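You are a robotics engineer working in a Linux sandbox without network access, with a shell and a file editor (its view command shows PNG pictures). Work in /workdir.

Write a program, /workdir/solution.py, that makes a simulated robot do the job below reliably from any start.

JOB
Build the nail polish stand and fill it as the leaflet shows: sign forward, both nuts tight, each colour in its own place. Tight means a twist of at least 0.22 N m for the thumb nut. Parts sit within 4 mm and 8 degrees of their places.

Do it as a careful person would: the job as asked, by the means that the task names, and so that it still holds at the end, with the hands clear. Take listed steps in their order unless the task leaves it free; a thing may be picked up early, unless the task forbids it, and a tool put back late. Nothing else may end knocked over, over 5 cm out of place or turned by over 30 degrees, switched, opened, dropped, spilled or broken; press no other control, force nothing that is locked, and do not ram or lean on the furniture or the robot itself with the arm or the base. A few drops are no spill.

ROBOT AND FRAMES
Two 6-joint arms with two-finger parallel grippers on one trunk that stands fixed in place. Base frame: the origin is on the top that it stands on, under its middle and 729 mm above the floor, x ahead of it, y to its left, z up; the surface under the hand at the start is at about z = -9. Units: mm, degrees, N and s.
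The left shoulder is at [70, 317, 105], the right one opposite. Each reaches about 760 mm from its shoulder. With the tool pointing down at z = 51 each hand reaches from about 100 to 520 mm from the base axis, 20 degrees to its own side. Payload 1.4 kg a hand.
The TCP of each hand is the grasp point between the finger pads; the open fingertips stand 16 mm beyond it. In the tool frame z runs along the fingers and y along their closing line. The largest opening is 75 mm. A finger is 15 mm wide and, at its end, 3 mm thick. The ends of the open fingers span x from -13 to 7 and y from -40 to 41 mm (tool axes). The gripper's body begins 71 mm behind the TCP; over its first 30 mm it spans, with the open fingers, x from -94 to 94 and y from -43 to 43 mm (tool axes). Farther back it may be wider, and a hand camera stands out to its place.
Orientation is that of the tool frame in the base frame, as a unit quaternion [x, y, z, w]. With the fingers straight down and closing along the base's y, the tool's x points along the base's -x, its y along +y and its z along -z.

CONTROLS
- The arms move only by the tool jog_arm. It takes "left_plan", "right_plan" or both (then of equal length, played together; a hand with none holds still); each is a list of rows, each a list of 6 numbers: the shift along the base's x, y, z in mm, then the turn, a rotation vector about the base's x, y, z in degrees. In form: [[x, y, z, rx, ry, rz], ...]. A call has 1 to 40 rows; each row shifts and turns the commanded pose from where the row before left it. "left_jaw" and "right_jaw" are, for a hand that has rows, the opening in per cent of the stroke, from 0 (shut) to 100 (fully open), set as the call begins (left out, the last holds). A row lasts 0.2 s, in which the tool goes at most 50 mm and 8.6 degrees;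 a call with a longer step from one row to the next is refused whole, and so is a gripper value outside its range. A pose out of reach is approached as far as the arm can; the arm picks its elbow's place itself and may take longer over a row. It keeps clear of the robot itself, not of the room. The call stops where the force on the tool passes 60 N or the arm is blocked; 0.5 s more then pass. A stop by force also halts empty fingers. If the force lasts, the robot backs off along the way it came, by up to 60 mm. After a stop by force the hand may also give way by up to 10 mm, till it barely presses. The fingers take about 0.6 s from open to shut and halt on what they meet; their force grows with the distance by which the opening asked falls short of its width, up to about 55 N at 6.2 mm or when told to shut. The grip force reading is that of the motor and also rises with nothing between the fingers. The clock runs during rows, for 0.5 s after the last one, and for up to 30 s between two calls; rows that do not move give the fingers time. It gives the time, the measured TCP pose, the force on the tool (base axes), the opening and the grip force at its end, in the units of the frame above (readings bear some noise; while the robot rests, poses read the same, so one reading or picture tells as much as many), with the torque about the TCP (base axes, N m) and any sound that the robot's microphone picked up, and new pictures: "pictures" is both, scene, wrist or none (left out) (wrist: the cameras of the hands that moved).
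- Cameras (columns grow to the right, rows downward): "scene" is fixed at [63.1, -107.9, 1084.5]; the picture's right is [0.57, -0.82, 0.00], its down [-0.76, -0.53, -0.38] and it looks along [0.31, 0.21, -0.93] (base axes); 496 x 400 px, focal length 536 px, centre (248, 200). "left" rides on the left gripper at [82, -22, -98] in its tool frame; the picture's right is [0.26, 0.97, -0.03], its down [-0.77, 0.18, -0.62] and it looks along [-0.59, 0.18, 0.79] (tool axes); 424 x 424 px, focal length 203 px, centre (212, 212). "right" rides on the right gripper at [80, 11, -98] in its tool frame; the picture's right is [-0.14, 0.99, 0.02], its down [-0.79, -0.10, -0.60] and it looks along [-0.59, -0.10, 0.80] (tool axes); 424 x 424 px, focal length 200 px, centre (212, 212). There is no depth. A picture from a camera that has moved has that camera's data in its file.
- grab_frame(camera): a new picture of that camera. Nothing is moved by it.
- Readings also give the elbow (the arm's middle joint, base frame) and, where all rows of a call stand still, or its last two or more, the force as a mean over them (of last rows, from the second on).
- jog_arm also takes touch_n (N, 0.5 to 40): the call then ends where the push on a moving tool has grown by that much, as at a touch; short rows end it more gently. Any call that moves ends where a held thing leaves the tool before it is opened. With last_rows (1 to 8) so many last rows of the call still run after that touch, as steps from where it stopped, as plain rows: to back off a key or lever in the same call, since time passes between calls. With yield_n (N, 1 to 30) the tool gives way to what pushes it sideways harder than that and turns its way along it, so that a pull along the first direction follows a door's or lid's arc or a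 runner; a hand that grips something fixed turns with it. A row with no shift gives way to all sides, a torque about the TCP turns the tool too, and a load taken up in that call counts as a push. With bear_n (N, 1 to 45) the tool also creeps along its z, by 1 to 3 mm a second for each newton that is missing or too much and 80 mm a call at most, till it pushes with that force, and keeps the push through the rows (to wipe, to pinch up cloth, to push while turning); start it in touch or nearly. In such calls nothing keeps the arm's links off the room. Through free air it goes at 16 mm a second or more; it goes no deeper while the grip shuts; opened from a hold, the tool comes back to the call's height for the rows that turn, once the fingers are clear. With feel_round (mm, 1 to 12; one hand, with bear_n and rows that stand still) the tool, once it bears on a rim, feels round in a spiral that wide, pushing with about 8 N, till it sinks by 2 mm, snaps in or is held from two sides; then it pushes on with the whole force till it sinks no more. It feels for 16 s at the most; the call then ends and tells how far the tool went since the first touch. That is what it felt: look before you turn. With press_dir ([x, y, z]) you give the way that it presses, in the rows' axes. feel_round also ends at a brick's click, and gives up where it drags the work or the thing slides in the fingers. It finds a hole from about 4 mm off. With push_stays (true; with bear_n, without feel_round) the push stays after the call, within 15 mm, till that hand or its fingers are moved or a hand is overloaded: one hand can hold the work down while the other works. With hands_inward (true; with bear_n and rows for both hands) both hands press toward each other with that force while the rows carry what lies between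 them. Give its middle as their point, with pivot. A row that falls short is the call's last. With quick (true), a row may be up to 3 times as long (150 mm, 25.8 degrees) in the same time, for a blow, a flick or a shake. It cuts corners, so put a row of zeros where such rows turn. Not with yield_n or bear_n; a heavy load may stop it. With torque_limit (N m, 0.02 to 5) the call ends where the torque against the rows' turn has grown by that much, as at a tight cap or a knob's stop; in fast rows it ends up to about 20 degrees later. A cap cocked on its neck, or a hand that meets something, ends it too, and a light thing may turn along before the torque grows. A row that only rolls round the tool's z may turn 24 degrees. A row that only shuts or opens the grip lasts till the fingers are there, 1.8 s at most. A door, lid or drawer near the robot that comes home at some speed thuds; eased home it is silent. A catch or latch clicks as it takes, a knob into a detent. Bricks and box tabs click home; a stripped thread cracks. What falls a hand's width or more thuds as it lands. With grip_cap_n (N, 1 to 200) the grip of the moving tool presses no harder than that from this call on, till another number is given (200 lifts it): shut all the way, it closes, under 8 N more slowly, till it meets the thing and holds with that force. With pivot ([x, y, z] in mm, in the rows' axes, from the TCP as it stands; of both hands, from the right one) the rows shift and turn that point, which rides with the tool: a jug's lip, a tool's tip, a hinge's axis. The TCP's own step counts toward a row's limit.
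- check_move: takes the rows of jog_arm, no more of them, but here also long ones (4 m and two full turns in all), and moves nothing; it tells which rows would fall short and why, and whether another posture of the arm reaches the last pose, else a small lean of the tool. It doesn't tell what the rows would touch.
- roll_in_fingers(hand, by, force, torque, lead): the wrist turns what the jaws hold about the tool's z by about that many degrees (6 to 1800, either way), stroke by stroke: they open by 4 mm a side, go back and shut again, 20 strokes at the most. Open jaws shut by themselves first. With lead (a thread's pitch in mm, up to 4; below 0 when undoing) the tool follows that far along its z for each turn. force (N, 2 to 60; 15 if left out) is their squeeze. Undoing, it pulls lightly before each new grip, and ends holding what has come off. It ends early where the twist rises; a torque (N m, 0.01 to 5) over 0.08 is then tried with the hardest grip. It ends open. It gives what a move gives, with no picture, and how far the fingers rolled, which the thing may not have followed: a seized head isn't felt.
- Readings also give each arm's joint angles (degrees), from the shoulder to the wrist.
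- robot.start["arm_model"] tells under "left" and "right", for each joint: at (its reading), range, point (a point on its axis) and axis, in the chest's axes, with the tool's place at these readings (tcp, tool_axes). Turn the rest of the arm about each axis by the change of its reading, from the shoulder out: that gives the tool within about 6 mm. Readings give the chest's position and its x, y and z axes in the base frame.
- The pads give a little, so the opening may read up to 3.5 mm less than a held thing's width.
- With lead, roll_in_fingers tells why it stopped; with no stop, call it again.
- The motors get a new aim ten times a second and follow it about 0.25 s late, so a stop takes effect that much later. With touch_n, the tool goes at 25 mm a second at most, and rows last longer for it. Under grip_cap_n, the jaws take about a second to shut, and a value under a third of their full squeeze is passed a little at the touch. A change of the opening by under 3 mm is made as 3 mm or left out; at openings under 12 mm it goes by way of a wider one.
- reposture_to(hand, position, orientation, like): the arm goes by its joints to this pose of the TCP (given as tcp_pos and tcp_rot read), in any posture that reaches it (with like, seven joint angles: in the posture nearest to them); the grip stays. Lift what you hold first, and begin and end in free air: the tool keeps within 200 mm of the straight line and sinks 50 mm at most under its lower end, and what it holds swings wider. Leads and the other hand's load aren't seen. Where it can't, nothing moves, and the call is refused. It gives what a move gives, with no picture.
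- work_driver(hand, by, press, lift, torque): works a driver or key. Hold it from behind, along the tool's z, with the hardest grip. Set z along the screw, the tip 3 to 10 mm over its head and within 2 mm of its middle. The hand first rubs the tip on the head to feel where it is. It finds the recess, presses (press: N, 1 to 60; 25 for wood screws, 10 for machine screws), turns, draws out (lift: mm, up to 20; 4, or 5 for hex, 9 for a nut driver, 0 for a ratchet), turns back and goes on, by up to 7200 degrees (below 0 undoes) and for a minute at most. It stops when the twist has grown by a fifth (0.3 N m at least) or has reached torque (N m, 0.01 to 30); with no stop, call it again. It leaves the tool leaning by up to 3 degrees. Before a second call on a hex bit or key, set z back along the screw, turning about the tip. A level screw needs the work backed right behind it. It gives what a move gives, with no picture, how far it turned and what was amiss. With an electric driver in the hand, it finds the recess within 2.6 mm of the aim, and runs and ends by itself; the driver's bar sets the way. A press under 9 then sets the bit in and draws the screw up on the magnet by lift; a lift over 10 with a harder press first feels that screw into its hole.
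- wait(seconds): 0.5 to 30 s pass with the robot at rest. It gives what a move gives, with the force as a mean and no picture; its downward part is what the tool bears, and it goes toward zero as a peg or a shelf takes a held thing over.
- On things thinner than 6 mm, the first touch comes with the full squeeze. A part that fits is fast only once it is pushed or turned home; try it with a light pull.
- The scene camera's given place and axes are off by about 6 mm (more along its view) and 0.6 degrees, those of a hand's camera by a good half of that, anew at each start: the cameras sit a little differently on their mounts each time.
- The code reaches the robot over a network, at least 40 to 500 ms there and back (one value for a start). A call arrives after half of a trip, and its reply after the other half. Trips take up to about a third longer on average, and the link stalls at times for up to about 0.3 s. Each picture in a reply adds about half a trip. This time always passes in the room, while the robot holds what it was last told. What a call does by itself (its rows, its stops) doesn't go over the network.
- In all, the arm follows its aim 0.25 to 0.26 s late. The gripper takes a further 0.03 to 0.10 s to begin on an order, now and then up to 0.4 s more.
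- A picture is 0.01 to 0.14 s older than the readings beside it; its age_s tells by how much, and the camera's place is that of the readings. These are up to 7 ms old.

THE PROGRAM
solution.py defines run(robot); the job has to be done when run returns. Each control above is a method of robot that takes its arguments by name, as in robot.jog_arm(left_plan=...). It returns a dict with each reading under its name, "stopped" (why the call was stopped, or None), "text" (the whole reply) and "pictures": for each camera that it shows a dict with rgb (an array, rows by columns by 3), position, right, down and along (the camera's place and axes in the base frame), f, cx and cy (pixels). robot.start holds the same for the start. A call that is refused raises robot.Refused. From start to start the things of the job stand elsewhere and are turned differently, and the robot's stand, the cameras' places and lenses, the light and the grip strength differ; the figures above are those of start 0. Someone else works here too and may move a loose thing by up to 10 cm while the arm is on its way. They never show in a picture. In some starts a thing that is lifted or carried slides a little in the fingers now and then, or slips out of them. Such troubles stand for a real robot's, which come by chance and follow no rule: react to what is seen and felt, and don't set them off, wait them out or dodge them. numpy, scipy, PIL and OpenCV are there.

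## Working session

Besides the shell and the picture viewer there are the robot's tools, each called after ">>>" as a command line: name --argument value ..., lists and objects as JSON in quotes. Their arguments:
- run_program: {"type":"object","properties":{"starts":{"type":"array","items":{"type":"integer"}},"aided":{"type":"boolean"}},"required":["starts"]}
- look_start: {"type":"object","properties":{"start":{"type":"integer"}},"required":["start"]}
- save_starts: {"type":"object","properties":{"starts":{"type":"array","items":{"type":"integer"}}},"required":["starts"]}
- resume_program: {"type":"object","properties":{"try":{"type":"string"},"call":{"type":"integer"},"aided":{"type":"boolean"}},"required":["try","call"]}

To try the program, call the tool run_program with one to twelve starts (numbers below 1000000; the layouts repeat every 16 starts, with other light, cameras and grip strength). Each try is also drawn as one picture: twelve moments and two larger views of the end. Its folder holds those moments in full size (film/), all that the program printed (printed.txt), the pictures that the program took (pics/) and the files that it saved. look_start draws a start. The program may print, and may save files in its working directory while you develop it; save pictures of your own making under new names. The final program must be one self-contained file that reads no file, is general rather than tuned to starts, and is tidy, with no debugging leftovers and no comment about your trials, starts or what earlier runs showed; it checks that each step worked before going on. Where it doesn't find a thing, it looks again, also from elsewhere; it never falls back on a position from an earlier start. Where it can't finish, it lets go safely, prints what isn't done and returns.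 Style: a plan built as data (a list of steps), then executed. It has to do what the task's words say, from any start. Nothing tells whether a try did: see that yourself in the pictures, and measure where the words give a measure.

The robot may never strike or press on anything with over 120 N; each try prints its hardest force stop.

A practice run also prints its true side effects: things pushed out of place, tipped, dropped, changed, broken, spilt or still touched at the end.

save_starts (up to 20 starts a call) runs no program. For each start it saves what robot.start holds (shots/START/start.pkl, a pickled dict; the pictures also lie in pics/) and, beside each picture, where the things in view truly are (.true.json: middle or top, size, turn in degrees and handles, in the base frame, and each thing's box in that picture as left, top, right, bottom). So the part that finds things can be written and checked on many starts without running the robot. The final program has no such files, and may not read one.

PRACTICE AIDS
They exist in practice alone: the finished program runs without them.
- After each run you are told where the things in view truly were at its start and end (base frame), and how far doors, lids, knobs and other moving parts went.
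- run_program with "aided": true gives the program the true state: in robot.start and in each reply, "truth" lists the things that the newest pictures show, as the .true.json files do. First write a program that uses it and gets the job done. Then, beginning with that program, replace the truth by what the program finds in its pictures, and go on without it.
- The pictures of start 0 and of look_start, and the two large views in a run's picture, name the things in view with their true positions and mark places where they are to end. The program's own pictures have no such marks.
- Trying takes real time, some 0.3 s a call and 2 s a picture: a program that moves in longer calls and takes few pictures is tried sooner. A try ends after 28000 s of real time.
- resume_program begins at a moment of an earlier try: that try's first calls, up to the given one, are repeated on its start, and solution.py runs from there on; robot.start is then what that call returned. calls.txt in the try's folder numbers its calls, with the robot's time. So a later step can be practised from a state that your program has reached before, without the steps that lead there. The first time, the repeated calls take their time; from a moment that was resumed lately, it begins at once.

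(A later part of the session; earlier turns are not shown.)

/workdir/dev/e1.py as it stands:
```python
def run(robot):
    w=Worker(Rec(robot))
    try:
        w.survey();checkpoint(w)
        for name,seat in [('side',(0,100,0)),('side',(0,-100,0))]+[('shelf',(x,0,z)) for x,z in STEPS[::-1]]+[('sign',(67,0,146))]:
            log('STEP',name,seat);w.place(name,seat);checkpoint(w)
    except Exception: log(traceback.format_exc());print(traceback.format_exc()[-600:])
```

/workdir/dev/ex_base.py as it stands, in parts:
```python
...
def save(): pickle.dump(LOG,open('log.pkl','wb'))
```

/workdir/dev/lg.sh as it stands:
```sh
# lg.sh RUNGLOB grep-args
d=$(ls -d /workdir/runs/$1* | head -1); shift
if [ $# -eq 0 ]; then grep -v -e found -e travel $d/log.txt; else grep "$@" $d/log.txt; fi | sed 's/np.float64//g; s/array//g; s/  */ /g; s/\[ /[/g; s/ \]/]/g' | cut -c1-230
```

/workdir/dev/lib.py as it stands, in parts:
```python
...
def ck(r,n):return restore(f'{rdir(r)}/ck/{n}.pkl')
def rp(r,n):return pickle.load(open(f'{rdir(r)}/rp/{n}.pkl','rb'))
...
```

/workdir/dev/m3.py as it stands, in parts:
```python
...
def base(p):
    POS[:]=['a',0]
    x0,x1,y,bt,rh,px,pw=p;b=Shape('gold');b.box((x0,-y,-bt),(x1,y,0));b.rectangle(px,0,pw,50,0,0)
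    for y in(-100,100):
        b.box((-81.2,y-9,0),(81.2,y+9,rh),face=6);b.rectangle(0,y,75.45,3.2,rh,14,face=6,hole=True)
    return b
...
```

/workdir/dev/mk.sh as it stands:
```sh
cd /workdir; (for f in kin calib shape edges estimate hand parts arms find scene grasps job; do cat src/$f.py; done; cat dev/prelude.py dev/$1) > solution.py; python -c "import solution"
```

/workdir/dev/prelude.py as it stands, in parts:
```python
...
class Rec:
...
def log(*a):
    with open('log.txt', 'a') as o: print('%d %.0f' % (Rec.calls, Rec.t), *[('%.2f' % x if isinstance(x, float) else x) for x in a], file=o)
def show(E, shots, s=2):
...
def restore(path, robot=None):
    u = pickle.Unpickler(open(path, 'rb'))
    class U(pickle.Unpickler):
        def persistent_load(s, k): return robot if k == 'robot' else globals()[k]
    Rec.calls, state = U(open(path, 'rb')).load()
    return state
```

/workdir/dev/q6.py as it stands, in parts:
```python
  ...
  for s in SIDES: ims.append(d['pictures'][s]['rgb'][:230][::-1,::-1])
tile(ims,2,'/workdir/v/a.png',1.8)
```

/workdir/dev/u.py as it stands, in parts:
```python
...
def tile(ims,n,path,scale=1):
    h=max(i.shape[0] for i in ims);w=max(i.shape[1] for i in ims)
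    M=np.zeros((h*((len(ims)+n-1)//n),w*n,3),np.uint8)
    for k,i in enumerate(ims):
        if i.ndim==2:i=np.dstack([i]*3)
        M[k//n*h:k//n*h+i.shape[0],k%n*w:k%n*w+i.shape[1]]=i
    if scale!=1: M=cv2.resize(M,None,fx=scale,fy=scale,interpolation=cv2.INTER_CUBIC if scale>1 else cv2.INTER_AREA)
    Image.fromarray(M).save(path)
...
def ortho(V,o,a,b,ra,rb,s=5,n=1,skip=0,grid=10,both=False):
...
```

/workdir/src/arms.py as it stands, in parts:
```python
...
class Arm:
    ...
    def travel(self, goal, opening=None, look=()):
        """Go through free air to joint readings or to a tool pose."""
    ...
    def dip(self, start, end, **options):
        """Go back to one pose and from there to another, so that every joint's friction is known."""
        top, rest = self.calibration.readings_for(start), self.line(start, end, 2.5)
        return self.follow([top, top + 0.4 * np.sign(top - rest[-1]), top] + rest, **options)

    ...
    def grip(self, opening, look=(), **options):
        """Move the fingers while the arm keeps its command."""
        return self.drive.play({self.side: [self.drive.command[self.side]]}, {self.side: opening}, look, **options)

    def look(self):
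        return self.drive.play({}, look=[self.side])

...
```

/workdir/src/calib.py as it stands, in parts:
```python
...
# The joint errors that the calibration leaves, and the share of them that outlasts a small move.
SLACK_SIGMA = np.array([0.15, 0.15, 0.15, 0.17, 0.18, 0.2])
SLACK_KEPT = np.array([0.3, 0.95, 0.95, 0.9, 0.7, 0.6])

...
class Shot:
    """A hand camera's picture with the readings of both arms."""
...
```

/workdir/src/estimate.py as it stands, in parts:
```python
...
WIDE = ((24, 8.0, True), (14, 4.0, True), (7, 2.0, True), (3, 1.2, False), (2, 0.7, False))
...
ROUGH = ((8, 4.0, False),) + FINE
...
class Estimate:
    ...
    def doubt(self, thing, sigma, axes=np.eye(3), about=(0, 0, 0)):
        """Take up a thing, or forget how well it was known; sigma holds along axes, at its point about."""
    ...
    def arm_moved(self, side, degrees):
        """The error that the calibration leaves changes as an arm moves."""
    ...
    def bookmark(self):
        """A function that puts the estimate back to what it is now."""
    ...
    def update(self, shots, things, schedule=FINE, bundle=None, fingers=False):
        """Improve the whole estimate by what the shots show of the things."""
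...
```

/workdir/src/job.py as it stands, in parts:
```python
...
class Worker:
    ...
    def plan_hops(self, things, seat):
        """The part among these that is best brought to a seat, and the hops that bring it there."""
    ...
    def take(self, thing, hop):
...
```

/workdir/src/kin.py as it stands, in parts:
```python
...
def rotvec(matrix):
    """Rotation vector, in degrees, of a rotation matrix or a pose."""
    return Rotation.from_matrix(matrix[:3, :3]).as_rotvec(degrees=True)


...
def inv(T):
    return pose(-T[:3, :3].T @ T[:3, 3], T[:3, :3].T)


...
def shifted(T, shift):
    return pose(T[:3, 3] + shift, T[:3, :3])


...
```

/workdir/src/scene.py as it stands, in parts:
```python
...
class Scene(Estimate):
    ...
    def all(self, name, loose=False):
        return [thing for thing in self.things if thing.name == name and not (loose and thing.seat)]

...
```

```bash
cd /workdir; sh dev/lg.sh 017_start101 | cut -c1-170
```

```text
13 45 CHECKPOINT cpu 14
13 45 STEP side (0, 100, 0)
13 45 hops [('right', (3.2), ([22., 0., 50.]), ([0.64, 0. , -0.77]), ([-0., -100., 0.])), ('left', (2.7), ([22., 0., 50.]), ([0.64, 0. , -0.77]), ([0., 100., 0.]))]
14 62 track side [-0.27 0. 0.02 0.06 0.25 0.24] si192/215 ba104/107 0.03
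14 62 settle [0.15 -0.19 12.85 0.25 -1.46 0.18]
15 64 settle [-0.53 0.39 -3.26 -0.27 0.6 -0.39]
16 67 track side [-0.71 -0.42 -0.42 -0.13 -0.43 -0.32] si79/199 ba55/73 0.01
16 67 track side [-3. -1.02 -0.19 -0.42 -0.02 0.91] si95/200 ba56/73 0.02
16 67 track side [-4.47 -1.81 2.2 -0.47 0.19 0.18] si134/201 ba53/74 0.04
16 67 settle [1.76 1.44 -2.58 0.04 0.02 -0.13]
17 69 settle [-0.78 0.26 -2.41 -0.18 0.24 -0.15]
18 70 settle [-0.02 0.39 1.29 -0.02 -0.18 0.04]
19 71 gripped 5.00 51.10 [0.05 0.37 1.3 -0.02 -0.19 0.03]
20 74 track side [0.88 0.39 -1.03 0.08 0.87 0.24] si55/110 ba45/54 -0.02
20 74 track side [-0.79 0.41 0.67 -0. 0.54 0.36] si75/113 ba46/54 -0.02
20 74 track side [-0.95 -0.15 5.92 0.16 -1.55 -0.25] si96/116 ba45/54 -0.02
20 74 CHECKPOINT cpu 15
23 84 track side [0.95 -0.08 0.91 0.07 1.03 0.06] si184/216 ba523/553 0.00
25 87 track side [-0.12 0.02 -0.13 -0.01 -0.16 -0.01] si181/216 ba513/550 0.02
26 90 track side [-0.03 -0.07 -0.33 0.05 0.13 0.12] si169/197 ba503/549 0.02
26 90 peck [-0.71 0.01 -2.46] [-0.08 0.07 0.12] [0. 0. 0. 0. 0. 0.] 4.00
27 94 track side [-0.15 -0.04 -0.53 0.09 -0.33 -0.22] si111/140 ba524/568 0.02
27 94 home [0.35 1.94] [-0.32 -0.05 1.14 -0.33 -0.57 0.08]
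30 99 track side [-0.12 -0.88 0.01 -0.06 0.06 1.16] si75/197 ba109/111 -0.05
30 99 track side [-0.06 -1.33 0.2 0.93 -0.35 -1.2] si125/197 ba110/113 -0.04
30 99 track side [0.96 -0.1 -0.14 2.21 -0.8 0.08] si174/199 ba109/109 -0.04
30 99 released True [0.96 -0.1 -0.14 2.21 -0.8 0.08]
32 108 track side [0.5 0.38 0.1 -0. 0.07 -0.12] si150/190 ba159/165 0.06
32 108 settle [-1.11 -0.54 6.01 -0. -0.02 -0.02]
33 109 settle [-0.33 -0.05 -0.95 0.09 0.03 0.04]
34 112 track side [-0.72 -0.01 0.26 0.02 0.2 0.05] si121/167 ba146/152 0.02
34 112 track side [-0.65 -0.01 0.27 0.02 0.19 0.04] si120/168 ba146/151 0.02
34 112 track side [-1.55 0.03 0.3 -0.04 0.15 0.11] si123/167 ba145/151 0.02
34 112 settle [0.95 -0.71 3.87 0.01 -0.34 -0.08]
35 114 settle [0.08 -0.88 0.54 -0.15 0.01 0.11]
36 115 gripped 5.00 51.20 [-0.59 -0.11 -1.63 0.26 0.16 0.38]
37 117 track side [-1. 0.11 0.18 0.23 -0.03 0.17] si69/98 ba127/129 0.03
37 117 track side [-1.29 0.04 -0.31 0.25 -0.28 0.17] si73/98 ba127/129 0.03
37 117 track side [-0.32 0.29 1.51 0.21 0.61 0.24] si69/99 ba127/129 0.03
37 117 CHECKPOINT cpu 17
40 126 track side [0.57 0.11 0.35 -0.21 1.13 -0.21] si162/197 ba290/301 -0.21
42 129 track side [0.28 -0.06 0.21 0.06 0.54 -0.06] si148/188 ba277/285 -0.02
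43 132 track side [-1.07 0.1 -0.24 -0.19 -1.23 0.16] si126/158 ba248/268 -0.07
43 132 peck [0.4 0.15 -5.07] [0.08 -0.99 -0.22] [0. 0. 0. 0. 0. 0.] 4.00
44 136 track side [-0.02 -0.01 0.54 0.13 0.38 -0.15] si93/124 ba277/284 -0.13
44 136 track side [0.04 -0.01 0.54 0.14 0.43 -0.22] si92/124 ba276/284 -0.13
44 136 track side [0.76 0.04 0.7 -0.01 0.26 0.02] si97/125 ba286/294 -0.14
44 136 home [-0.23 -0.89] [-0.57 0.13 -0.56 0.18 0.23 -0.03]
47 141 track side [-0.21 -0.21 0.02 -0.3 -0.09 -0.18] si153/191 ba99/100 -0.13
47 141 released True [-0.21 -0.21 0.02 -0.3 -0.09 -0.18]
47 141 CHECKPOINT cpu 18
47 141 STEP side (0, -100, 0)
47 141 hops [('right', (3.9), ([22., 0., 50.]), ([0.77, 0. , -0.64]), ([-0., -100., -0.]))]
48 145 track side [0.52 -0.01 0.18 0.03 0.18 1.58] si94/177 ba51/78 si83/83 -0.17
48 145 track side [0.43 1.1 0.16 -0.02 0.23 1.21] si92/176 ba47/78 si82/83 -0.19
48 145 track side [-1.17 1.15 0.19 0.09 0.32 0.01] si140/175 ba46/79 si85/85 -0.18
48 145 settle [2.49 -2.7 15.26 0.18 -1.53 -0.02]
49 147 settle [0.92 -0.37 -2.28 0.03 0.24 -0.14]
50 150 track side [-0.39 -0.59 0.45 -0.35 -0.01 0.17] si110/174 ba47/85 si80/90 -0.11
50 150 track side [-0.6 -0.3 0.54 -0.14 0.06 -0.06] si130/175 ba55/85 si79/90 -0.11
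50 150 track side [0.56 -0.73 0.49 0.37 -0.29 0.03] si135/174 ba54/85 si79/90 -0.22
50 150 settle [2.68 -0.07 3.93 -0.37 0.06 -0.39]
51 151 settle [1.06 1.91 -3.28 0.03 0.02 -0.05]
52 153 settle [0.27 -0.07 -2.82 -0.35 0.21 -0.15]
53 154 settle [-0.45 0.17 -3.66 -0.13 0.29 0.13]
54 156 settle [0.86 -0.28 -0.22 -0.11 -0.18 0.08]
55 157 gripped 5.00 50.80 [-1.38 -0.29 -2.71 -0.04 0.37 0.28]
56 159 track side [-1.65 -0.39 -0.1 0.71 -0.43 -0.78] si48/102 ba70/95 si76/80 -0.04
56 159 track side [-3.2 -0.41 1.1 0.21 0.27 -0.31] si88/101 ba63/94 si79/80 -0.04
56 159 CHECKPOINT cpu 19
59 169 track side [-0.09 0.02 0.26 -0.2 0.13 0.2] si182/214 ba388/432 si63/83 -0.13
61 173 track side [-0.03 0.09 -0.35 0.1 -0.15 -0.07] si173/208 ba381/436 si62/82 -0.14
62 175 track side [-0.09 -0.17 -0.06 -0.03 0.12 -0.19] si182/207 ba372/429 si64/82 -0.14
62 175 peck [-0.18 1.01 0.19] [0.02 -0.05 0.2] [0. 0. 0. 0. 0. 0.] 4.00
63 177 track side [0.2 0.23 -0.31 0.01 0.04 0.11] si152/169 ba378/429 si64/82 -0.14
63 177 peck [-0.44 -0.05 -4.18] [0.06 -0.17 -0.4] [-0.02 -0.64 0. -0. 0.01 -0.12] 4.00
64 182 track side [-0.32 0.1 -0.28 -0.17 -0.25 0.04] si109/127 ba367/435 si66/82 -0.14
64 182 home [-0.04 1.14] [0.12 0.56 0.55 0.12 -0.5 0.4]
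67 187 track side [0.77 -0.3 0.29 0.07 -0.13 0.3] si135/179 ba91/92 0.16
67 187 track side [0.9 -0.34 0.27 0.07 -0.13 0.29] si135/179 ba91/92 0.16
67 187 track side [1.41 -0.49 0.25 -0. -0.44 0.35] si138/179 ba92/92 0.16
67 187 released True [1.41 -0.49 0.25 -0. -0.44 0.35]
67 187 CHECKPOINT cpu 20
67 187 STEP shelf (-53.0, 0, 26.0)
67 187 hops [('right', (3.2), ([0., 0., 11.]), ([0. , 0.26, -0.97]), ([-53., 0., 26.]))]
68 193 track shelf [-0.36 -0.34 -0.05 0.01 -0.05 -0.21] sh227/228 ba21/27 si5/5 0.00
68 193 settle [-0.09 -1.43 4.44 -0.69 -0.08 -0.05]
69 195 settle [-0.32 0.57 -2.66 0.13 0.19 0.17]
70 196 track shelf [0.24 -0.15 0.03 0. 0.15 -0.02] sh230/232 ba18/18 -0.03
70 196 settle [0.14 -0.2 0.91 0.01 -0.24 0.16]
71 198 gripped 41.40 50.60 [-0.1 -0.53 0.48 0.05 -0.15 0.05]
72 200 track shelf [-0.23 0.03 0.49 -0.05 0.09 0.1] sh193/197 ba21/32 si2/2 -0.02
72 200 CHECKPOINT cpu 21
76 218 track shelf [0.75 0.01 2.54 -0.31 -0.52 0.04] sh381/390 ba399/447 si53/60 si20/36 0.03
78 222 track shelf [0.01 -0.02 -0.03 0.08 0.1 -0.02] sh371/387 ba394/449 si44/60 si23/39 0.01
79 224 track shelf [0.01 0.02 -0.07 -0.01 0.76 -0.02] sh371/388 ba399/449 si56/72 si20/36 -0.00
79 224 peck [1.37 -1. 10.65 2.27 -1. 10.72] [-0.23 -1.15 -0.26] [0. 0. 0. 0. 0. 0.] 4.00
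80 227 track shelf [0.1 0.02 -0.17 0.08 0.92 -0.05] sh366/385 ba398/447 si52/68 si16/35 -0.01
80 227 peck [1.4 -0.82 10.73 1.92 -0.82 10.7] [-0.28 -1.25 -0.15] [-0.98 0.85 0. 0.04 0.22 0.16] 5.50
81 230 track shelf [0.06 -0.06 -0.15 0.02 1.03 0.02] sh367/387 ba388/445 si50/69 si20/33 -0.02
81 230 peck [1.41 -0.61 10.85 2.21 -0.61 10.74] [-0.25 -1. -0.23] [-1.53 1.3 0. 0.08 0.36 0.22] 7.00
82 232 track shelf [0.12 0.01 -0.28 0.06 1.16 -0.01] sh368/387 ba378/433 si54/70 si13/31 -0.03
82 232 peck [1.33 -0.11 10.86 1.86 -0.11 10.66] [-0.29 -1.09 -0.15] [-2.02 1.59 0. 0.1 0.45 0.29] 8.50
83 235 track shelf [0.04 0.01 -0.15 0. 0.9 -0.02] sh368/390 ba373/432 si68/78 si14/30 -0.03
83 235 peck [1.39 0.36 10.97 1.56 0.36 10.8] [-0.21 -0.71 -0.05] [-2.48 1.73 0. 0.12 0.55 0.33] 9
84 238 track shelf [0.07 -0. -0.24 -0.01 1.23 -0.01] sh371/391 ba373/432 si93/101 si10/27 -0.04
84 238 peck [1.46 0.72 10.92 1.35 0.72 10.73] [-0.25 -0.88 0.03] [-2.94 1.72 0. 0.14 0.61 0.35] 9
85 241 track shelf [-0.18 0.26 0.54 0.34 0.93 0.24] sh123/388 ba363/425 si74/94 si4/25 -0.05
85 241 track shelf [0.39 0.18 0.39 0.52 1.77 0.11] sh133/387 ba360/426 si72/92 si6/23 -0.04
85 241 track shelf [-0.5 1.18 -2.39 -0.68 6.23 -0.68] sh264/378 ba360/417 si76/91 si6/14 -0.05
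85 241 peck [1.27 1.13 11.17 -1.71 -0.05 -10.18] [-6.08 0.88 0.88] [-3.4 1.6 0. 0.16 0.69 0.34] 9
86 244 track shelf [-0.07 0.33 -0.04 0.3 0.29 0.11] sh116/383 ba322/381 si95/112 si4/16 -0.05
86 244 track shelf [0.88 0.31 0.96 0.55 1.84 0.24] sh125/385 ba336/397 si96/112 si4/17 -0.05
86 244 track shelf [-0.41 1.28 -2.05 -1.05 6.01 -0.56] sh214/372 ba339/401 si99/112 si7/16 -0.05
86 244 Traceback (most recent call last):
 File "solution.py", line 1857, in run
 log('STEP',name,seat);w.place(name,seat);checkpoint(w)
 ~~~~~~~^^^^^^^^^^^
 File "solution.py", line 1800, in place
 (self.fit if hop is hops[-1] or name == "side" else self.set_down)(thing, hop)
 ~~~~~~~~~~~~~~~~~~~~~~~~~~~~~~~~~~~~~~~~~~~~~~~~~~~~~~~~~~~~~~~~~~^^^^^^^^^^^^
 File "solution.py", line 1778, in fit
 aim, height = self.enter(thing, hop)
 ~~~~~~~~~~^^^^^^^^^^^^
 File "solution.py", line 1766, in enter
 self.measure(arm, dip(4.5, -press, touching=True, look=SIDES))
 ~~~~~~~~~~~~^^^^^^^^^^^^^^^^^^^^^^^^^^^^^^^^^^^^^^^^^^^^^^^^^^
 File "solution.py", line 1743, in measure
 raise Failed("the %s is not in the hand" % arm.held.name)
<run_path>.Failed: the shelf is not in the hand
```

```bash
cd /workdir/dev && cat > ov.py <<'E'
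import sys,glob,cv2,numpy as np
from u import tile
ims=[];run=None
for n in sys.argv[2:]:
    if '_' in n:d=glob.glob('/workdir/runs/%s'%n.replace('_','_start'))[0];continue
    im=cv2.imread(d+'/ov/%04d.jpg'%int(n.rstrip('lr')))[...,::-1];im=[im[:520,k:k+848] for k in range(0,im.shape[1],848)] if 0 else [im[120:,k:k+848] for k in range(0,im.shape[1],848)]
    ims+=im[:1] if n[-1]=='l' else im[-1:] if n[-1]=='r' else im
tile(ims,1 if len(ims)==1 else 2 if len(ims)<=6 else 3,'/workdir/v/a.png',float(sys.argv[1]))
E
python ov.py 0.85 017_101 16 48 017_98 17 21 017_99 29 30; sh lg.sh 017_start98 | grep -v File | cut -c1-150 | head -20;  sh lg.sh 017_start99 | grep -e '^2[6-9]' -e '^30' | cut -c1-150
```

```text
13 45 CHECKPOINT cpu 14
13 45 STEP side (0, 100, 0)
13 45 hops [('right', (4.7), ([24., 0., 64.]), ([0.77, 0. , -0.64]), ([-0., -100., 0.])), ('left', (2.8), ([22., 0., 50.]), ([0.64, 0. , -0.77]), ([0.
14 62 track side [-2.74 0.52 0.12 -0.01 0.19 1.68] si102/178 ba85/118 0.05
14 62 track side [0.39 0.23 0.26 -0.01 0.07 1.04] si102/177 ba117/119 -0.08
14 62 track side [-0.93 1.02 0.05 0.36 0.17 -0.07] si150/176 ba117/119 -0.09
14 62 settle [0.26 -3.91 14.88 0.23 -1.26 -0.54]
15 64 settle [-1.27 -0.59 5.04 0.21 -0.09 -0.07]
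16 66 settle [-1.78 -0.65 -5.92 -0.58 0.75 0.05]
17 67 settle [-0.03 -0.45 -4.78 -0.36 0.15 -0.19]
18 69 settle [-0.81 0.91 2.26 0.18 -0.05 0.25]
19 71 track side [0.15 -0.2 0.66 -0.28 0.08 0.57] si101/183 ba98/105 -0.03
19 71 track side [-0.02 0.15 0.66 0. 0.02 0.15] si134/182 ba99/106 -0.04
19 71 track side [-0.2 -0.79 1.37 -0.15 0.1 0.16] si132/181 ba100/105 -0.04
19 71 settle [0.61 0.25 -0.41 -0.17 0.14 0.13]
20 73 gripped 5.30 54.10 [1.06 0.25 -0.59 -0.19 0.14 -0.08]
21 75 track side [1.09 0.07 0.44 -0.15 0.45 -0.37] si43/109 ba96/102 -0.01
21 75 track side [-0.09 0.39 0.51 0.23 0.29 -0.14] si46/109 ba96/102 -0.01
21 75 track side [2.39 1.78 -1.01 -0.68 3.18 1.67] si64/107 ba97/102 -0.01
21 75 Traceback (most recent call last):
26 98 track side [0.43 -0.2 0.02 0.03 0.56 -0.18] si135/192 ba332/505 -0.03
26 98 track side [0.45 -0.18 -0. 0.01 0.58 -0.18] si135/193 ba334/505 -0.03
26 98 track side [0.51 -0.28 0.03 0.04 0.7 -0.24] si133/193 ba331/505 -0.04
26 98 home [-0.88 -0.68] [-1.22 0.09 -0.78 0.22 -0.07 0.02]
29 103 track side [-0.14 0.47 -0.17 -0.05 0. 0.18] si150/182 ba321/370 -0.07
29 103 released True [-0.14 0.47 -0.17 -0.05 0. 0.18]
29 103 CHECKPOINT cpu 18
29 103 STEP side (0, -100, 0)
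29 103 hops [('right', (4.4), ([6., 0., 44.]), ([0.77, 0. , -0.64]), ([-0., -100., -0.]))]
30 109 track side [-1.69 1.31 0.39 0.05 -0.03 -0.26] si91/242 ba63/124 si3/60 0.01
30 109 track side [-2.16 1.24 0.35 -0.05 -0.07 -0.15] si101/240 ba69/124 si3/60 0.03
30 109 track side [-0.94 -6.73 -0.9 0.22 0.37 0.62] si89/210 ba97/125 si56/65 -0.36
30 109 Traceback (most recent call last):[ WARN:0@0.034] global loadsave.cpp:275 findDecoder imread_('/workdir/runs/017_start98/ov/0017.jpg'): can't open/read file: check file path/integrity
Traceback (most recent call last):
  File "/workdir/dev/ov.py", line 6, in <module>
    im=cv2.imread(d+'/ov/%04d.jpg'%int(n.rstrip('lr')))[...,::-1];im=[im[:520,k:k+848] for k in range(0,im.shape[1],848)] if 0 else [im[120:,k:k+848] for k in range(0,im.shape[1],848)]
       ~~~~~~~~~~~~~~~~~~~~~~~~~~~~~~~~~~~~~~~~~~~~~~~~^^^^^^^^^^
TypeError: 'NoneType' object is not subscriptable
```

View /workdir/v/a.png

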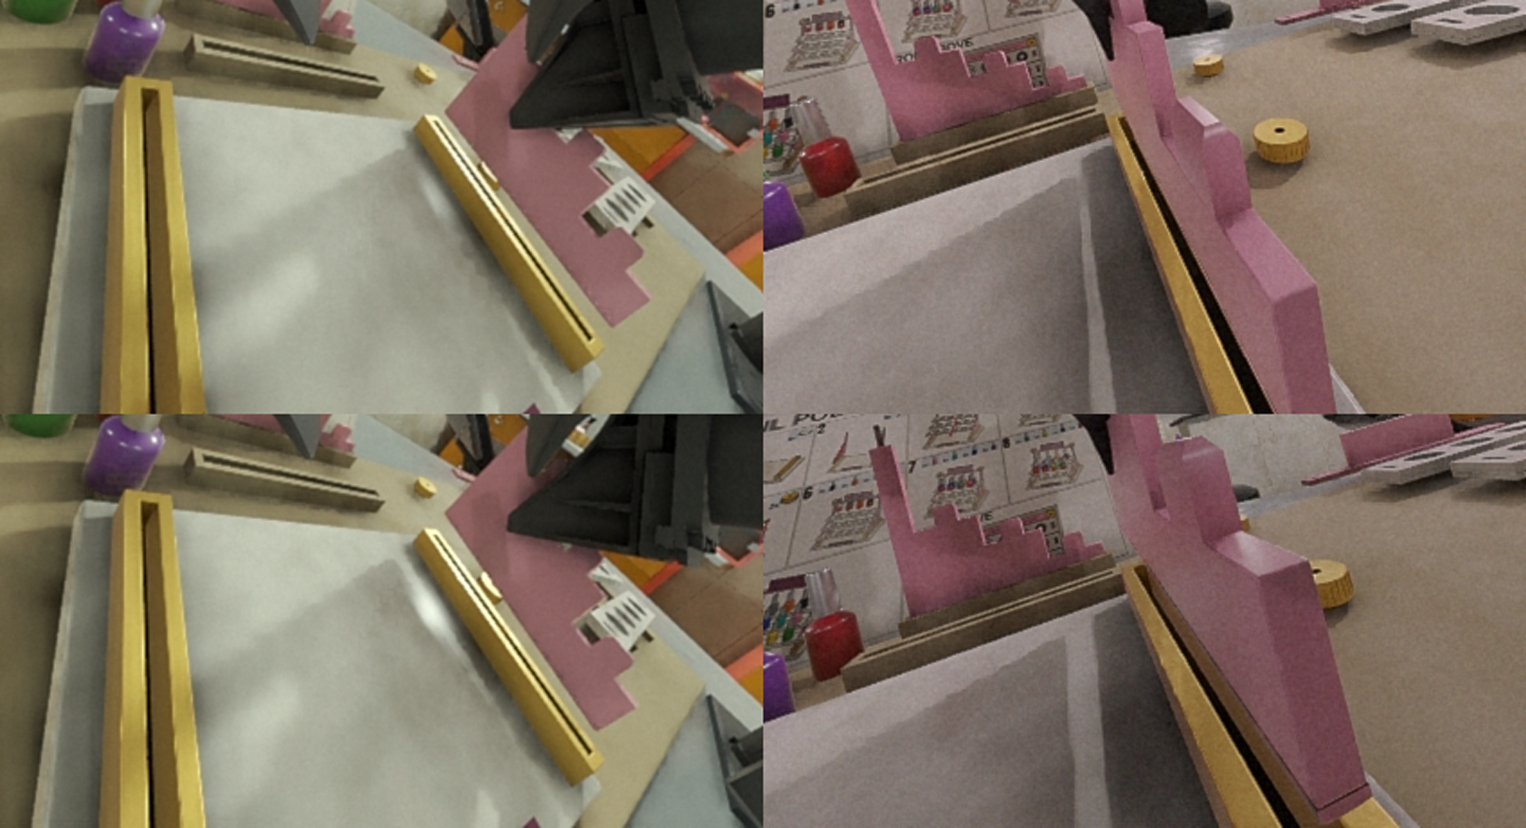

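```bash
cd /workdir/dev && sed -i '1a import os;os.system("rm -f /workdir/v/a.png")' ov.py && python ov.py 0.85 017_101 16 48 017_98 19 21 017_99 29 30
```

```text
(no output)
```

View /workdir/v/a.png

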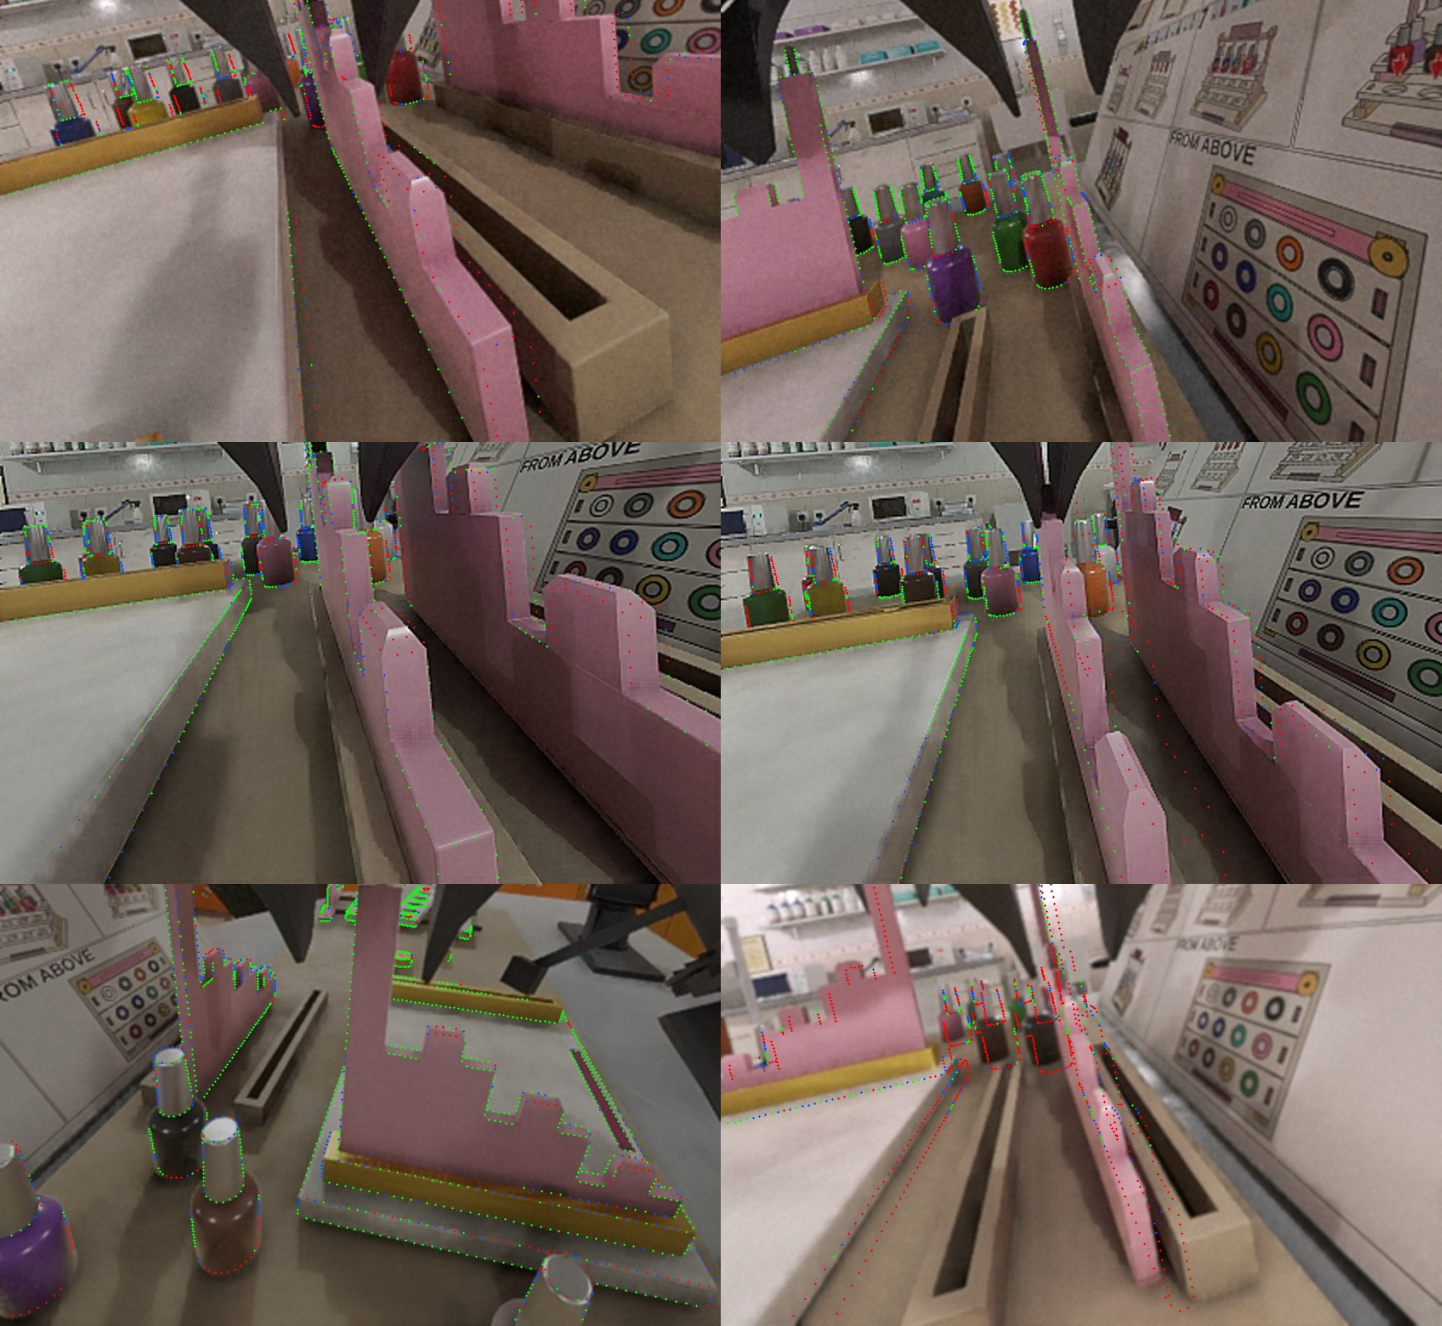

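```bash
cd /workdir && cat > dev/e2.py <<'E'
def run(robot):
  try:
    w,=restore('/workdir/runs/017_start99/ck/29.pkl',Rec(robot));a=w.arms[1];D=w.drive;s=a.side;E=w.scene
    thing,hops=w.plan_hops(E.all('side',True),(0,-100,0));hop=hops[0]
    T=shifted(thing.T@hop.take.turn@hop.grip.T,hop.take.away)
    def fitcam(shots,tag):
        back=E.bookmark();E.covariance=np.diag(np.full(len(E.covariance),1e-6));E.covariance[58:64,58:64]=np.diag([.6,.2,.2,.2,.2,.2])**2;a.calibration.slack[:]=0
        E.update(shots,E.all('side')+[E.base],WIDE[:3]);r=E.update(shots,E.things,ROUGH);log(tag,a.calibration.slack,sum(r.values()).round(),a.q,D.command[s]-a.q,D.reply['pictures'][s].get('age_s'));show(E,shots);back()
    fitcam(a.travel(T,32,[s]),'travel')
    for k in range(3):fitcam(a.look(),' still')
    for v in((0,0,0),(0,0,0),(8,0,0),(-8,0,0),(8,0,0),(-8,0,0)):
        fitcam(a.dip(shifted(T,np.add(v,(0,0,5))),T,look=[s]),'dip%d'%v[0])
        for k in range(2):fitcam(a.look(),' still')
  except Exception: log(traceback.format_exc())
E
sed -i 's/;print(traceback.format_exc()\[-600:\])/;print(traceback.format_exc()[-90:])/' dev/e1.py; sh dev/mk.sh e2.py
```

```text
(no output)
```

>>> resume_program --try "017_start99" --call 29

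```text
start 99: the program ran to its end; ended at 140 s after 22 calls; force stops 0; side effects: none; picture: runs/018_start99/film.png
truly, at the start (base frame, mm): stepped side middle [397.0, 107.0, 84.0], turned 2.0 degrees; stepped side middle [456.0, 115.0, 84.0], turned 4.0 degrees; polish shelf middle [285.0, -308.0, 18.0], turned 88.0 degrees; polish shelf middle [354.0, -331.0, 18.0], turned -97.0 degrees; polish shelf middle [433.0, -319.0, 18.0], turned 92.0 degrees; header sign middle [496.0, -296.0, 33.0], turned 100.0 degrees; display polish bottle middle [421.0, 449.0, 37.0], turned 19.0 degrees; display polish bottle middle [387.0, 262.0, 37.0], turned 64.0 degrees; display polish bottle middle [262.0, 391.0, 37.0], turned 27.0 degrees; display polish bottle middle [405.0, 353.0, 37.0], turned 90.0 degrees; display polish bottle middle [454.0, 294.0, 37.0], turned 118.0 degrees; display polish bottle middle [180.0, 295.0, 37.0], turned 128.0 degrees; display polish bottle middle [340.0, 421.0, 37.0], turned 58.0 degrees; display polish bottle middle [317.0, 376.0, 37.0], turned 2.0 degrees; display polish bottle middle [266.0, 284.0, 37.0], turned -1.0 degrees; display polish bottle middle [460.0, 380.0, 37.0], turned 24.0 degrees
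truly, at the end (base frame, mm): stepped side middle [272.0, 220.0, 100.0], turned -88.0 degrees; stepped side middle [506.0, 118.0, 53.0], turned 3.0 degrees; polish shelf middle [285.0, -308.0, 18.0], turned 88.0 degrees; polish shelf middle [354.0, -331.0, 18.0], turned -97.0 degrees; polish shelf middle [433.0, -319.0, 18.0], turned 92.0 degrees; header sign middle [496.0, -296.0, 33.0], turned 100.0 degrees; display polish bottle middle [421.0, 449.0, 37.0], turned 19.0 degrees; display polish bottle middle [387.0, 262.0, 37.0], turned 64.0 degrees; display polish bottle middle [262.0, 391.0, 37.0], turned 27.0 degrees; display polish bottle middle [405.0, 353.0, 37.0], turned 90.0 degrees; display polish bottle middle [454.0, 294.0, 37.0], turned 118.0 degrees; display polish bottle middle [180.0, 295.0, 37.0], turned 128.0 degrees; display polish bottle middle [340.0, 421.0, 37.0], turned 58.0 degrees; display polish bottle middle [317.0, 376.0, 37.0], turned 2.0 degrees; display polish bottle middle [266.0, 284.0, 37.0], turned -1.0 degrees; display polish bottle middle [460.0, 380.0, 37.0], turned 24.0 degrees
```

```bash
cd /workdir && sh dev/lg.sh 018 -v hops
```

```text
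29 0 travel right [34.92 53.17 -46.34 -34.93 42.63 49.83] 4
30 109 travel [-0.65 0.34 -0.11 -0.22 -0.28 0.23] [371. 567.] [34.97 51.77 -44.82 -35.5 42.68 49.69] [0.14 1.48 -1.22 1.06 0.52 -0.15] 0.12
31 110 still [-0.65 0.31 -0.09 -0.18 -0.33 0.23] [376. 567.] [34.97 51.76 -44.82 -35.5 42.68 49.69] [0.14 1.48 -1.22 1.05 0.51 -0.15] 0.12
32 111 still [-0.65 0.33 -0.11 -0.19 -0.32 0.23] [374. 567.] [34.97 51.76 -44.82 -35.5 42.68 49.69] [0.14 1.48 -1.22 1.05 0.51 -0.15] 0.09
33 112 still [-0.66 0.32 -0.09 -0.19 -0.32 0.22] [369. 567.] [34.97 51.76 -44.82 -35.5 42.68 49.69] [0.14 1.48 -1.22 1.05 0.51 -0.15] 0.09
34 114 dip0 [-0.7 0.43 -0.13 -0.24 -0.2 0.23] [359. 569.] [35. 52.96 -47.21 -33.99 42.17 49.9] [0.06 -0.06 0.41 -0.82 -0.14 -0.36] 0.10
35 116 still [-0.7 0.43 -0.11 -0.23 -0.21 0.22] [366. 570.] [35. 52.96 -47.21 -33.99 42.17 49.9] [0.06 -0.05 0.41 -0.82 -0.14 -0.36] 0.09
36 117 still [-0.68 0.44 -0.12 -0.26 -0.21 0.21] [356. 570.] [35. 52.96 -47.21 -33.99 42.17 49.9] [0.06 -0.05 0.41 -0.82 -0.14 -0.36] 0.10
37 119 dip0 [-0.66 0.37 -0.09 -0.13 -0.33 0.23] [356. 557.] [34.95 52.95 -45.43 -36.01 42.41 49.5] [0.06 0.06 -0.97 0.69 -0.17 -0.05] 0.10
38 120 still [-0.66 0.36 -0.1 -0.13 -0.34 0.24] [352. 555.] [34.95 52.95 -45.43 -36.01 42.41 49.5] [0.06 0.06 -0.97 0.69 -0.17 -0.05] 0.10
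39 121 still [-0.65 0.38 -0.1 -0.16 -0.32 0.24] [355. 556.] [34.95 52.95 -45.43 -36.01 42.41 49.5] [0.06 0.06 -0.97 0.69 -0.17 -0.05] 0.12
40 124 dip8 [-0.56 0.59 -0.05 -0.35 -0.18 -0.14] [235. 524.] [34.7 54.06 -46.33 -35.22 42.89 49.73] [0.29 -0.98 -0.38 0.3 -0.63 -0.2] 0.09
41 125 still [-0.74 0.5 0.04 -0.21 -0.22 -0.15] [238. 516.] [34.7 54.06 -46.33 -35.22 42.89 49.73] [0.29 -0.98 -0.38 0.3 -0.63 -0.2] 0.11
42 126 still [-0.54 0.59 -0.04 -0.34 -0.18 -0.16] [252. 525.] [34.7 54.06 -46.33 -35.22 42.89 49.73] [0.29 -0.98 -0.38 0.3 -0.63 -0.2] 0.12
43 128 dip-8 [-0.42 0.49 -0.02 -0.23 -0.14 -0.14] [255. 566.] [34.91 52.31 -45.7 -35.3 42.42 49.8] [-0.38 1.51 -1.97 1.44 0.59 0.68] 0.12
44 129 still [-0.4 0.51 -0.02 -0.25 -0.1 -0.13] [247. 566.] [34.91 52.31 -45.7 -35.3 42.42 49.8] [-0.38 1.51 -1.97 1.44 0.59 0.68] 0.09
45 130 still [-0.44 0.46 -0.01 -0.19 -0.16 -0.14] [258. 566.] [34.91 52.31 -45.7 -35.3 42.42 49.8] [-0.38 1.51 -1.97 1.44 0.59 0.68] 0.10
46 133 dip8 [-0.62 0.62 -0.01 -0.31 -0.13 -0.11] [242. 540.] [34.72 53.72 -46.39 -34.9 42.77 49.92] [0.34 -0.85 -0.43 0.19 -0.66 -0.41] 0.10
47 134 still [-0.61 0.61 -0.04 -0.33 -0.13 -0.1] [254. 542.] [34.72 53.74 -46.38 -34.89 42.79 49.93] [0.34 -0.87 -0.44 0.18 -0.68 -0.43] 0.11
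48 135 still [-0.67 0.57 -0.01 -0.26 -0.15 -0.06] [245. 539.] [34.72 53.74 -46.38 -34.89 42.79 49.93] [0.34 -0.87 -0.44 0.18 -0.68 -0.43] 0.11
49 138 dip-8 [-0.49 0.5 0.02 -0.24 -0.11 -0.12] [271. 565.] [34.98 52.83 -46.59 -34.61 42.31 49.81] [-0.41 1.22 -1.48 0.97 0.65 0.58] 0.10
50 139 still [-0.49 0.49 0.01 -0.23 -0.11 -0.1] [265. 566.] [34.98 52.83 -46.59 -34.61 42.31 49.81] [-0.41 1.22 -1.48 0.97 0.65 0.58] 0.11
51 140 still [-0.47 0.51 0. -0.25 -0.11 -0.12] [260. 566.] [34.98 52.83 -46.59 -34.61 42.31 49.81] [-0.41 1.22 -1.48 0.97 0.65 0.58] 0.11
```

```bash
cd /workdir
sed -i 's/SLACK_SIGMA = np.array(\[0.15, 0.15,/SLACK_SIGMA = np.array([0.3, 0.2,/; s/SLACK_KEPT = np.array(\[0.3,/SLACK_KEPT = np.array([0.85,/' src/calib.py && cd dev && cat > q7.py <<'E'
from lib import *
w,=ck('017_start98',13);E=w.scene;V=[]
sd=sorted(E.all('side'),key=lambda t:t.T[0,3])
for n in (14,19):
    E.arm_moved('right',50);V.append(Shot(rp('017_start98',n),'right',E.calibration))
for t in sd:E.doubt(t,(2,2,.7,1,1,1))
E.update(V,sd+[E.base],WIDE[:3]);r=E.update(V+w.shots,sd+[E.base],ROUGH);print(r.values(),[v.slack['right'] for v in V])
for t in sd:print((inv(E.base.T)@t.T)[:3,3],rotvec(inv(E.base.T)@t.T))
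def vs(T,V):return [dict(rgb=v.rgb,f=v.f,C=inv(T)@v.camera) for v in V]
a=ortho(vs(sd[1].T,V[1:]),(0,3,0),(1,0,0),(0,0,1),(-35,20),(40,80),14,grid=5)
b=ortho(vs(sd[0].T,V[1:]),(-61,0,0),(0,1,0),(0,0,1),(-10,10),(20,45),22,grid=5)
c=ortho(vs(sd[0].T,V[1:]),(-17,0,0),(0,1,0),(0,0,1),(-10,10),(45,70),22,grid=5)
d=ortho(vs(E.base.T,w.shots),(0,0,0),(0,1,0),(1,0,0),(-110,90),(180,220),7,n=3)
im=np.zeros((860,1660,3),np.uint8);im[:560,:770]=a;im[:550,775:1215]=b;im[:550,1220:]=c;im[570:850,:1400]=d
Image.fromarray(im).save('/workdir/v/a.png')
E
python q7.py
```

```text
dict_values([array([1056.23, 1264.96]), array([ 859.66, 1084.56]), array([3064.2 , 3368.36])]) [array([-0.12, -0.04, -0.01,  0.01, -0.23,  0.05]), array([-0.15,  0.09, -0.02, -0.02,  0.09,  0.13])]
[136.64 -11.74 -16.19] [ 0.35 -0.16 90.09]
[176.02 -13.75 -16.11] [ 0.08 -0.39 85.53]
```

View /workdir/v/a.png

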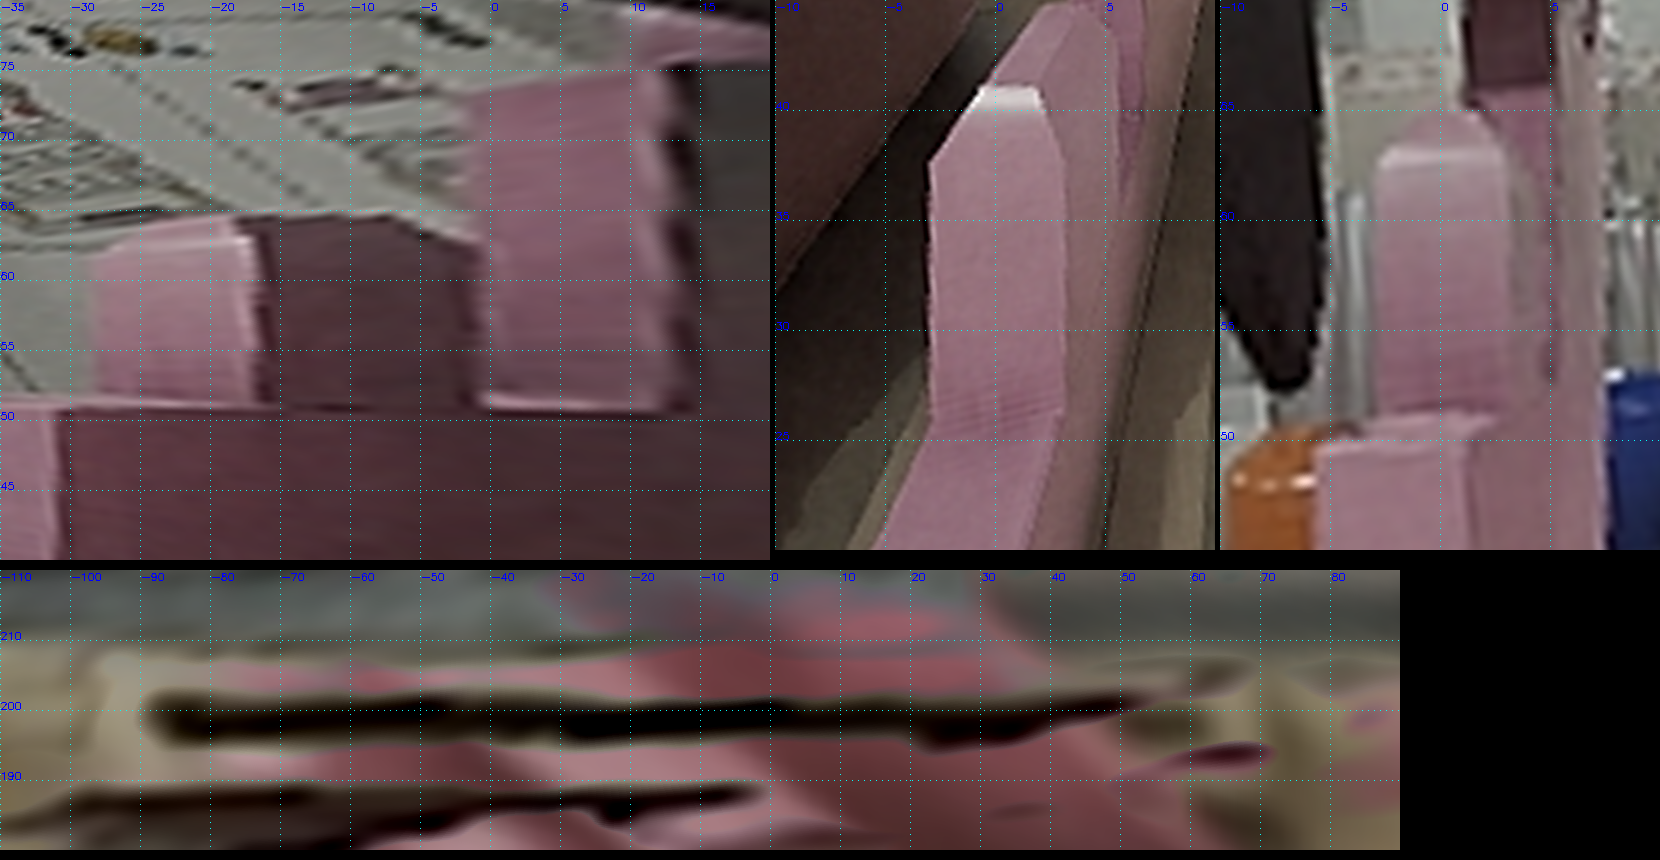

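```bash
cd /workdir/dev && grep -A24 -e '^#19 ' -e '^#2[01] ' ../runs/017_start98/replies.txt | grep -v -e elbow -e torque -e left -e chest -e allow -e _rot| cut -c1-140; python - <<'E'
from lib import *
tile([rp('017_start98',n)['pictures']['right']['rgb'][::-1,::-1] for n in(19,21)]+[rp('017_start101',20)['pictures']['right']['rgb'][::-1,::-1]],3,'/workdir/v/a.png',1.2)
print([t for t in rp('017_start98',21)['truth'] if 'side' in t['name']])
E
```

```text
#19 jog_arm {'right_plan': 10, 'pictures': 'wrist'}
time_s: 71.4
right_tcp_pos: [423.0, 192.4, 80.2]
right_force: [3.3, 3.6, 0.9]
right_width: 32.0
right_finger_force: 0.0
right_joint angles: [47.2, 50.9, 0.0, 53.4, 31.4, 58.9, -27.8]
#20 jog_arm {'right_jaw': 0.0, 'right_plan': 1}
time_s: 72.7
right_tcp_pos: [423.5, 192.3, 80.0]
right_force: [-0.7, 0.2, 0.9]
right_mean force: [-0.02, -0.16, 0.22]
right_width: 5.3
right_finger_force: 54.1
right_joint angles: [47.2, 50.9, 0.0, 53.4, 31.3, 59.1, -27.6]
#21 jog_arm {'right_plan': 8, 'pictures': 'wrist'}
time_s: 74.9
right_tcp_pos: [423.4, 190.7, 104.4]
right_force: [-2.9, -2.7, -1.9]
right_width: 5.3
right_finger_force: 53.9
right_joint angles: [47.1, 51.2, 0.0, 47.1, 37.6, 59.1, -27.7]
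[{'name': 'stepped side', 'centre': [426.0, 159.0, 91.0], 'size': [6.0, 150.0, 164.0], 'yaw': -1.0, 'tilt': 1, 'foot_top_z': [8.0, 173.0]}, {'name': 'stepped side', 'centre': [464.0, 157.0, 89.0], 'size': [6.0, 150.0, 164.0], 'yaw': -5.0, 'tilt': 0, 'foot_top_z': [7.0, 171.0]}]
```

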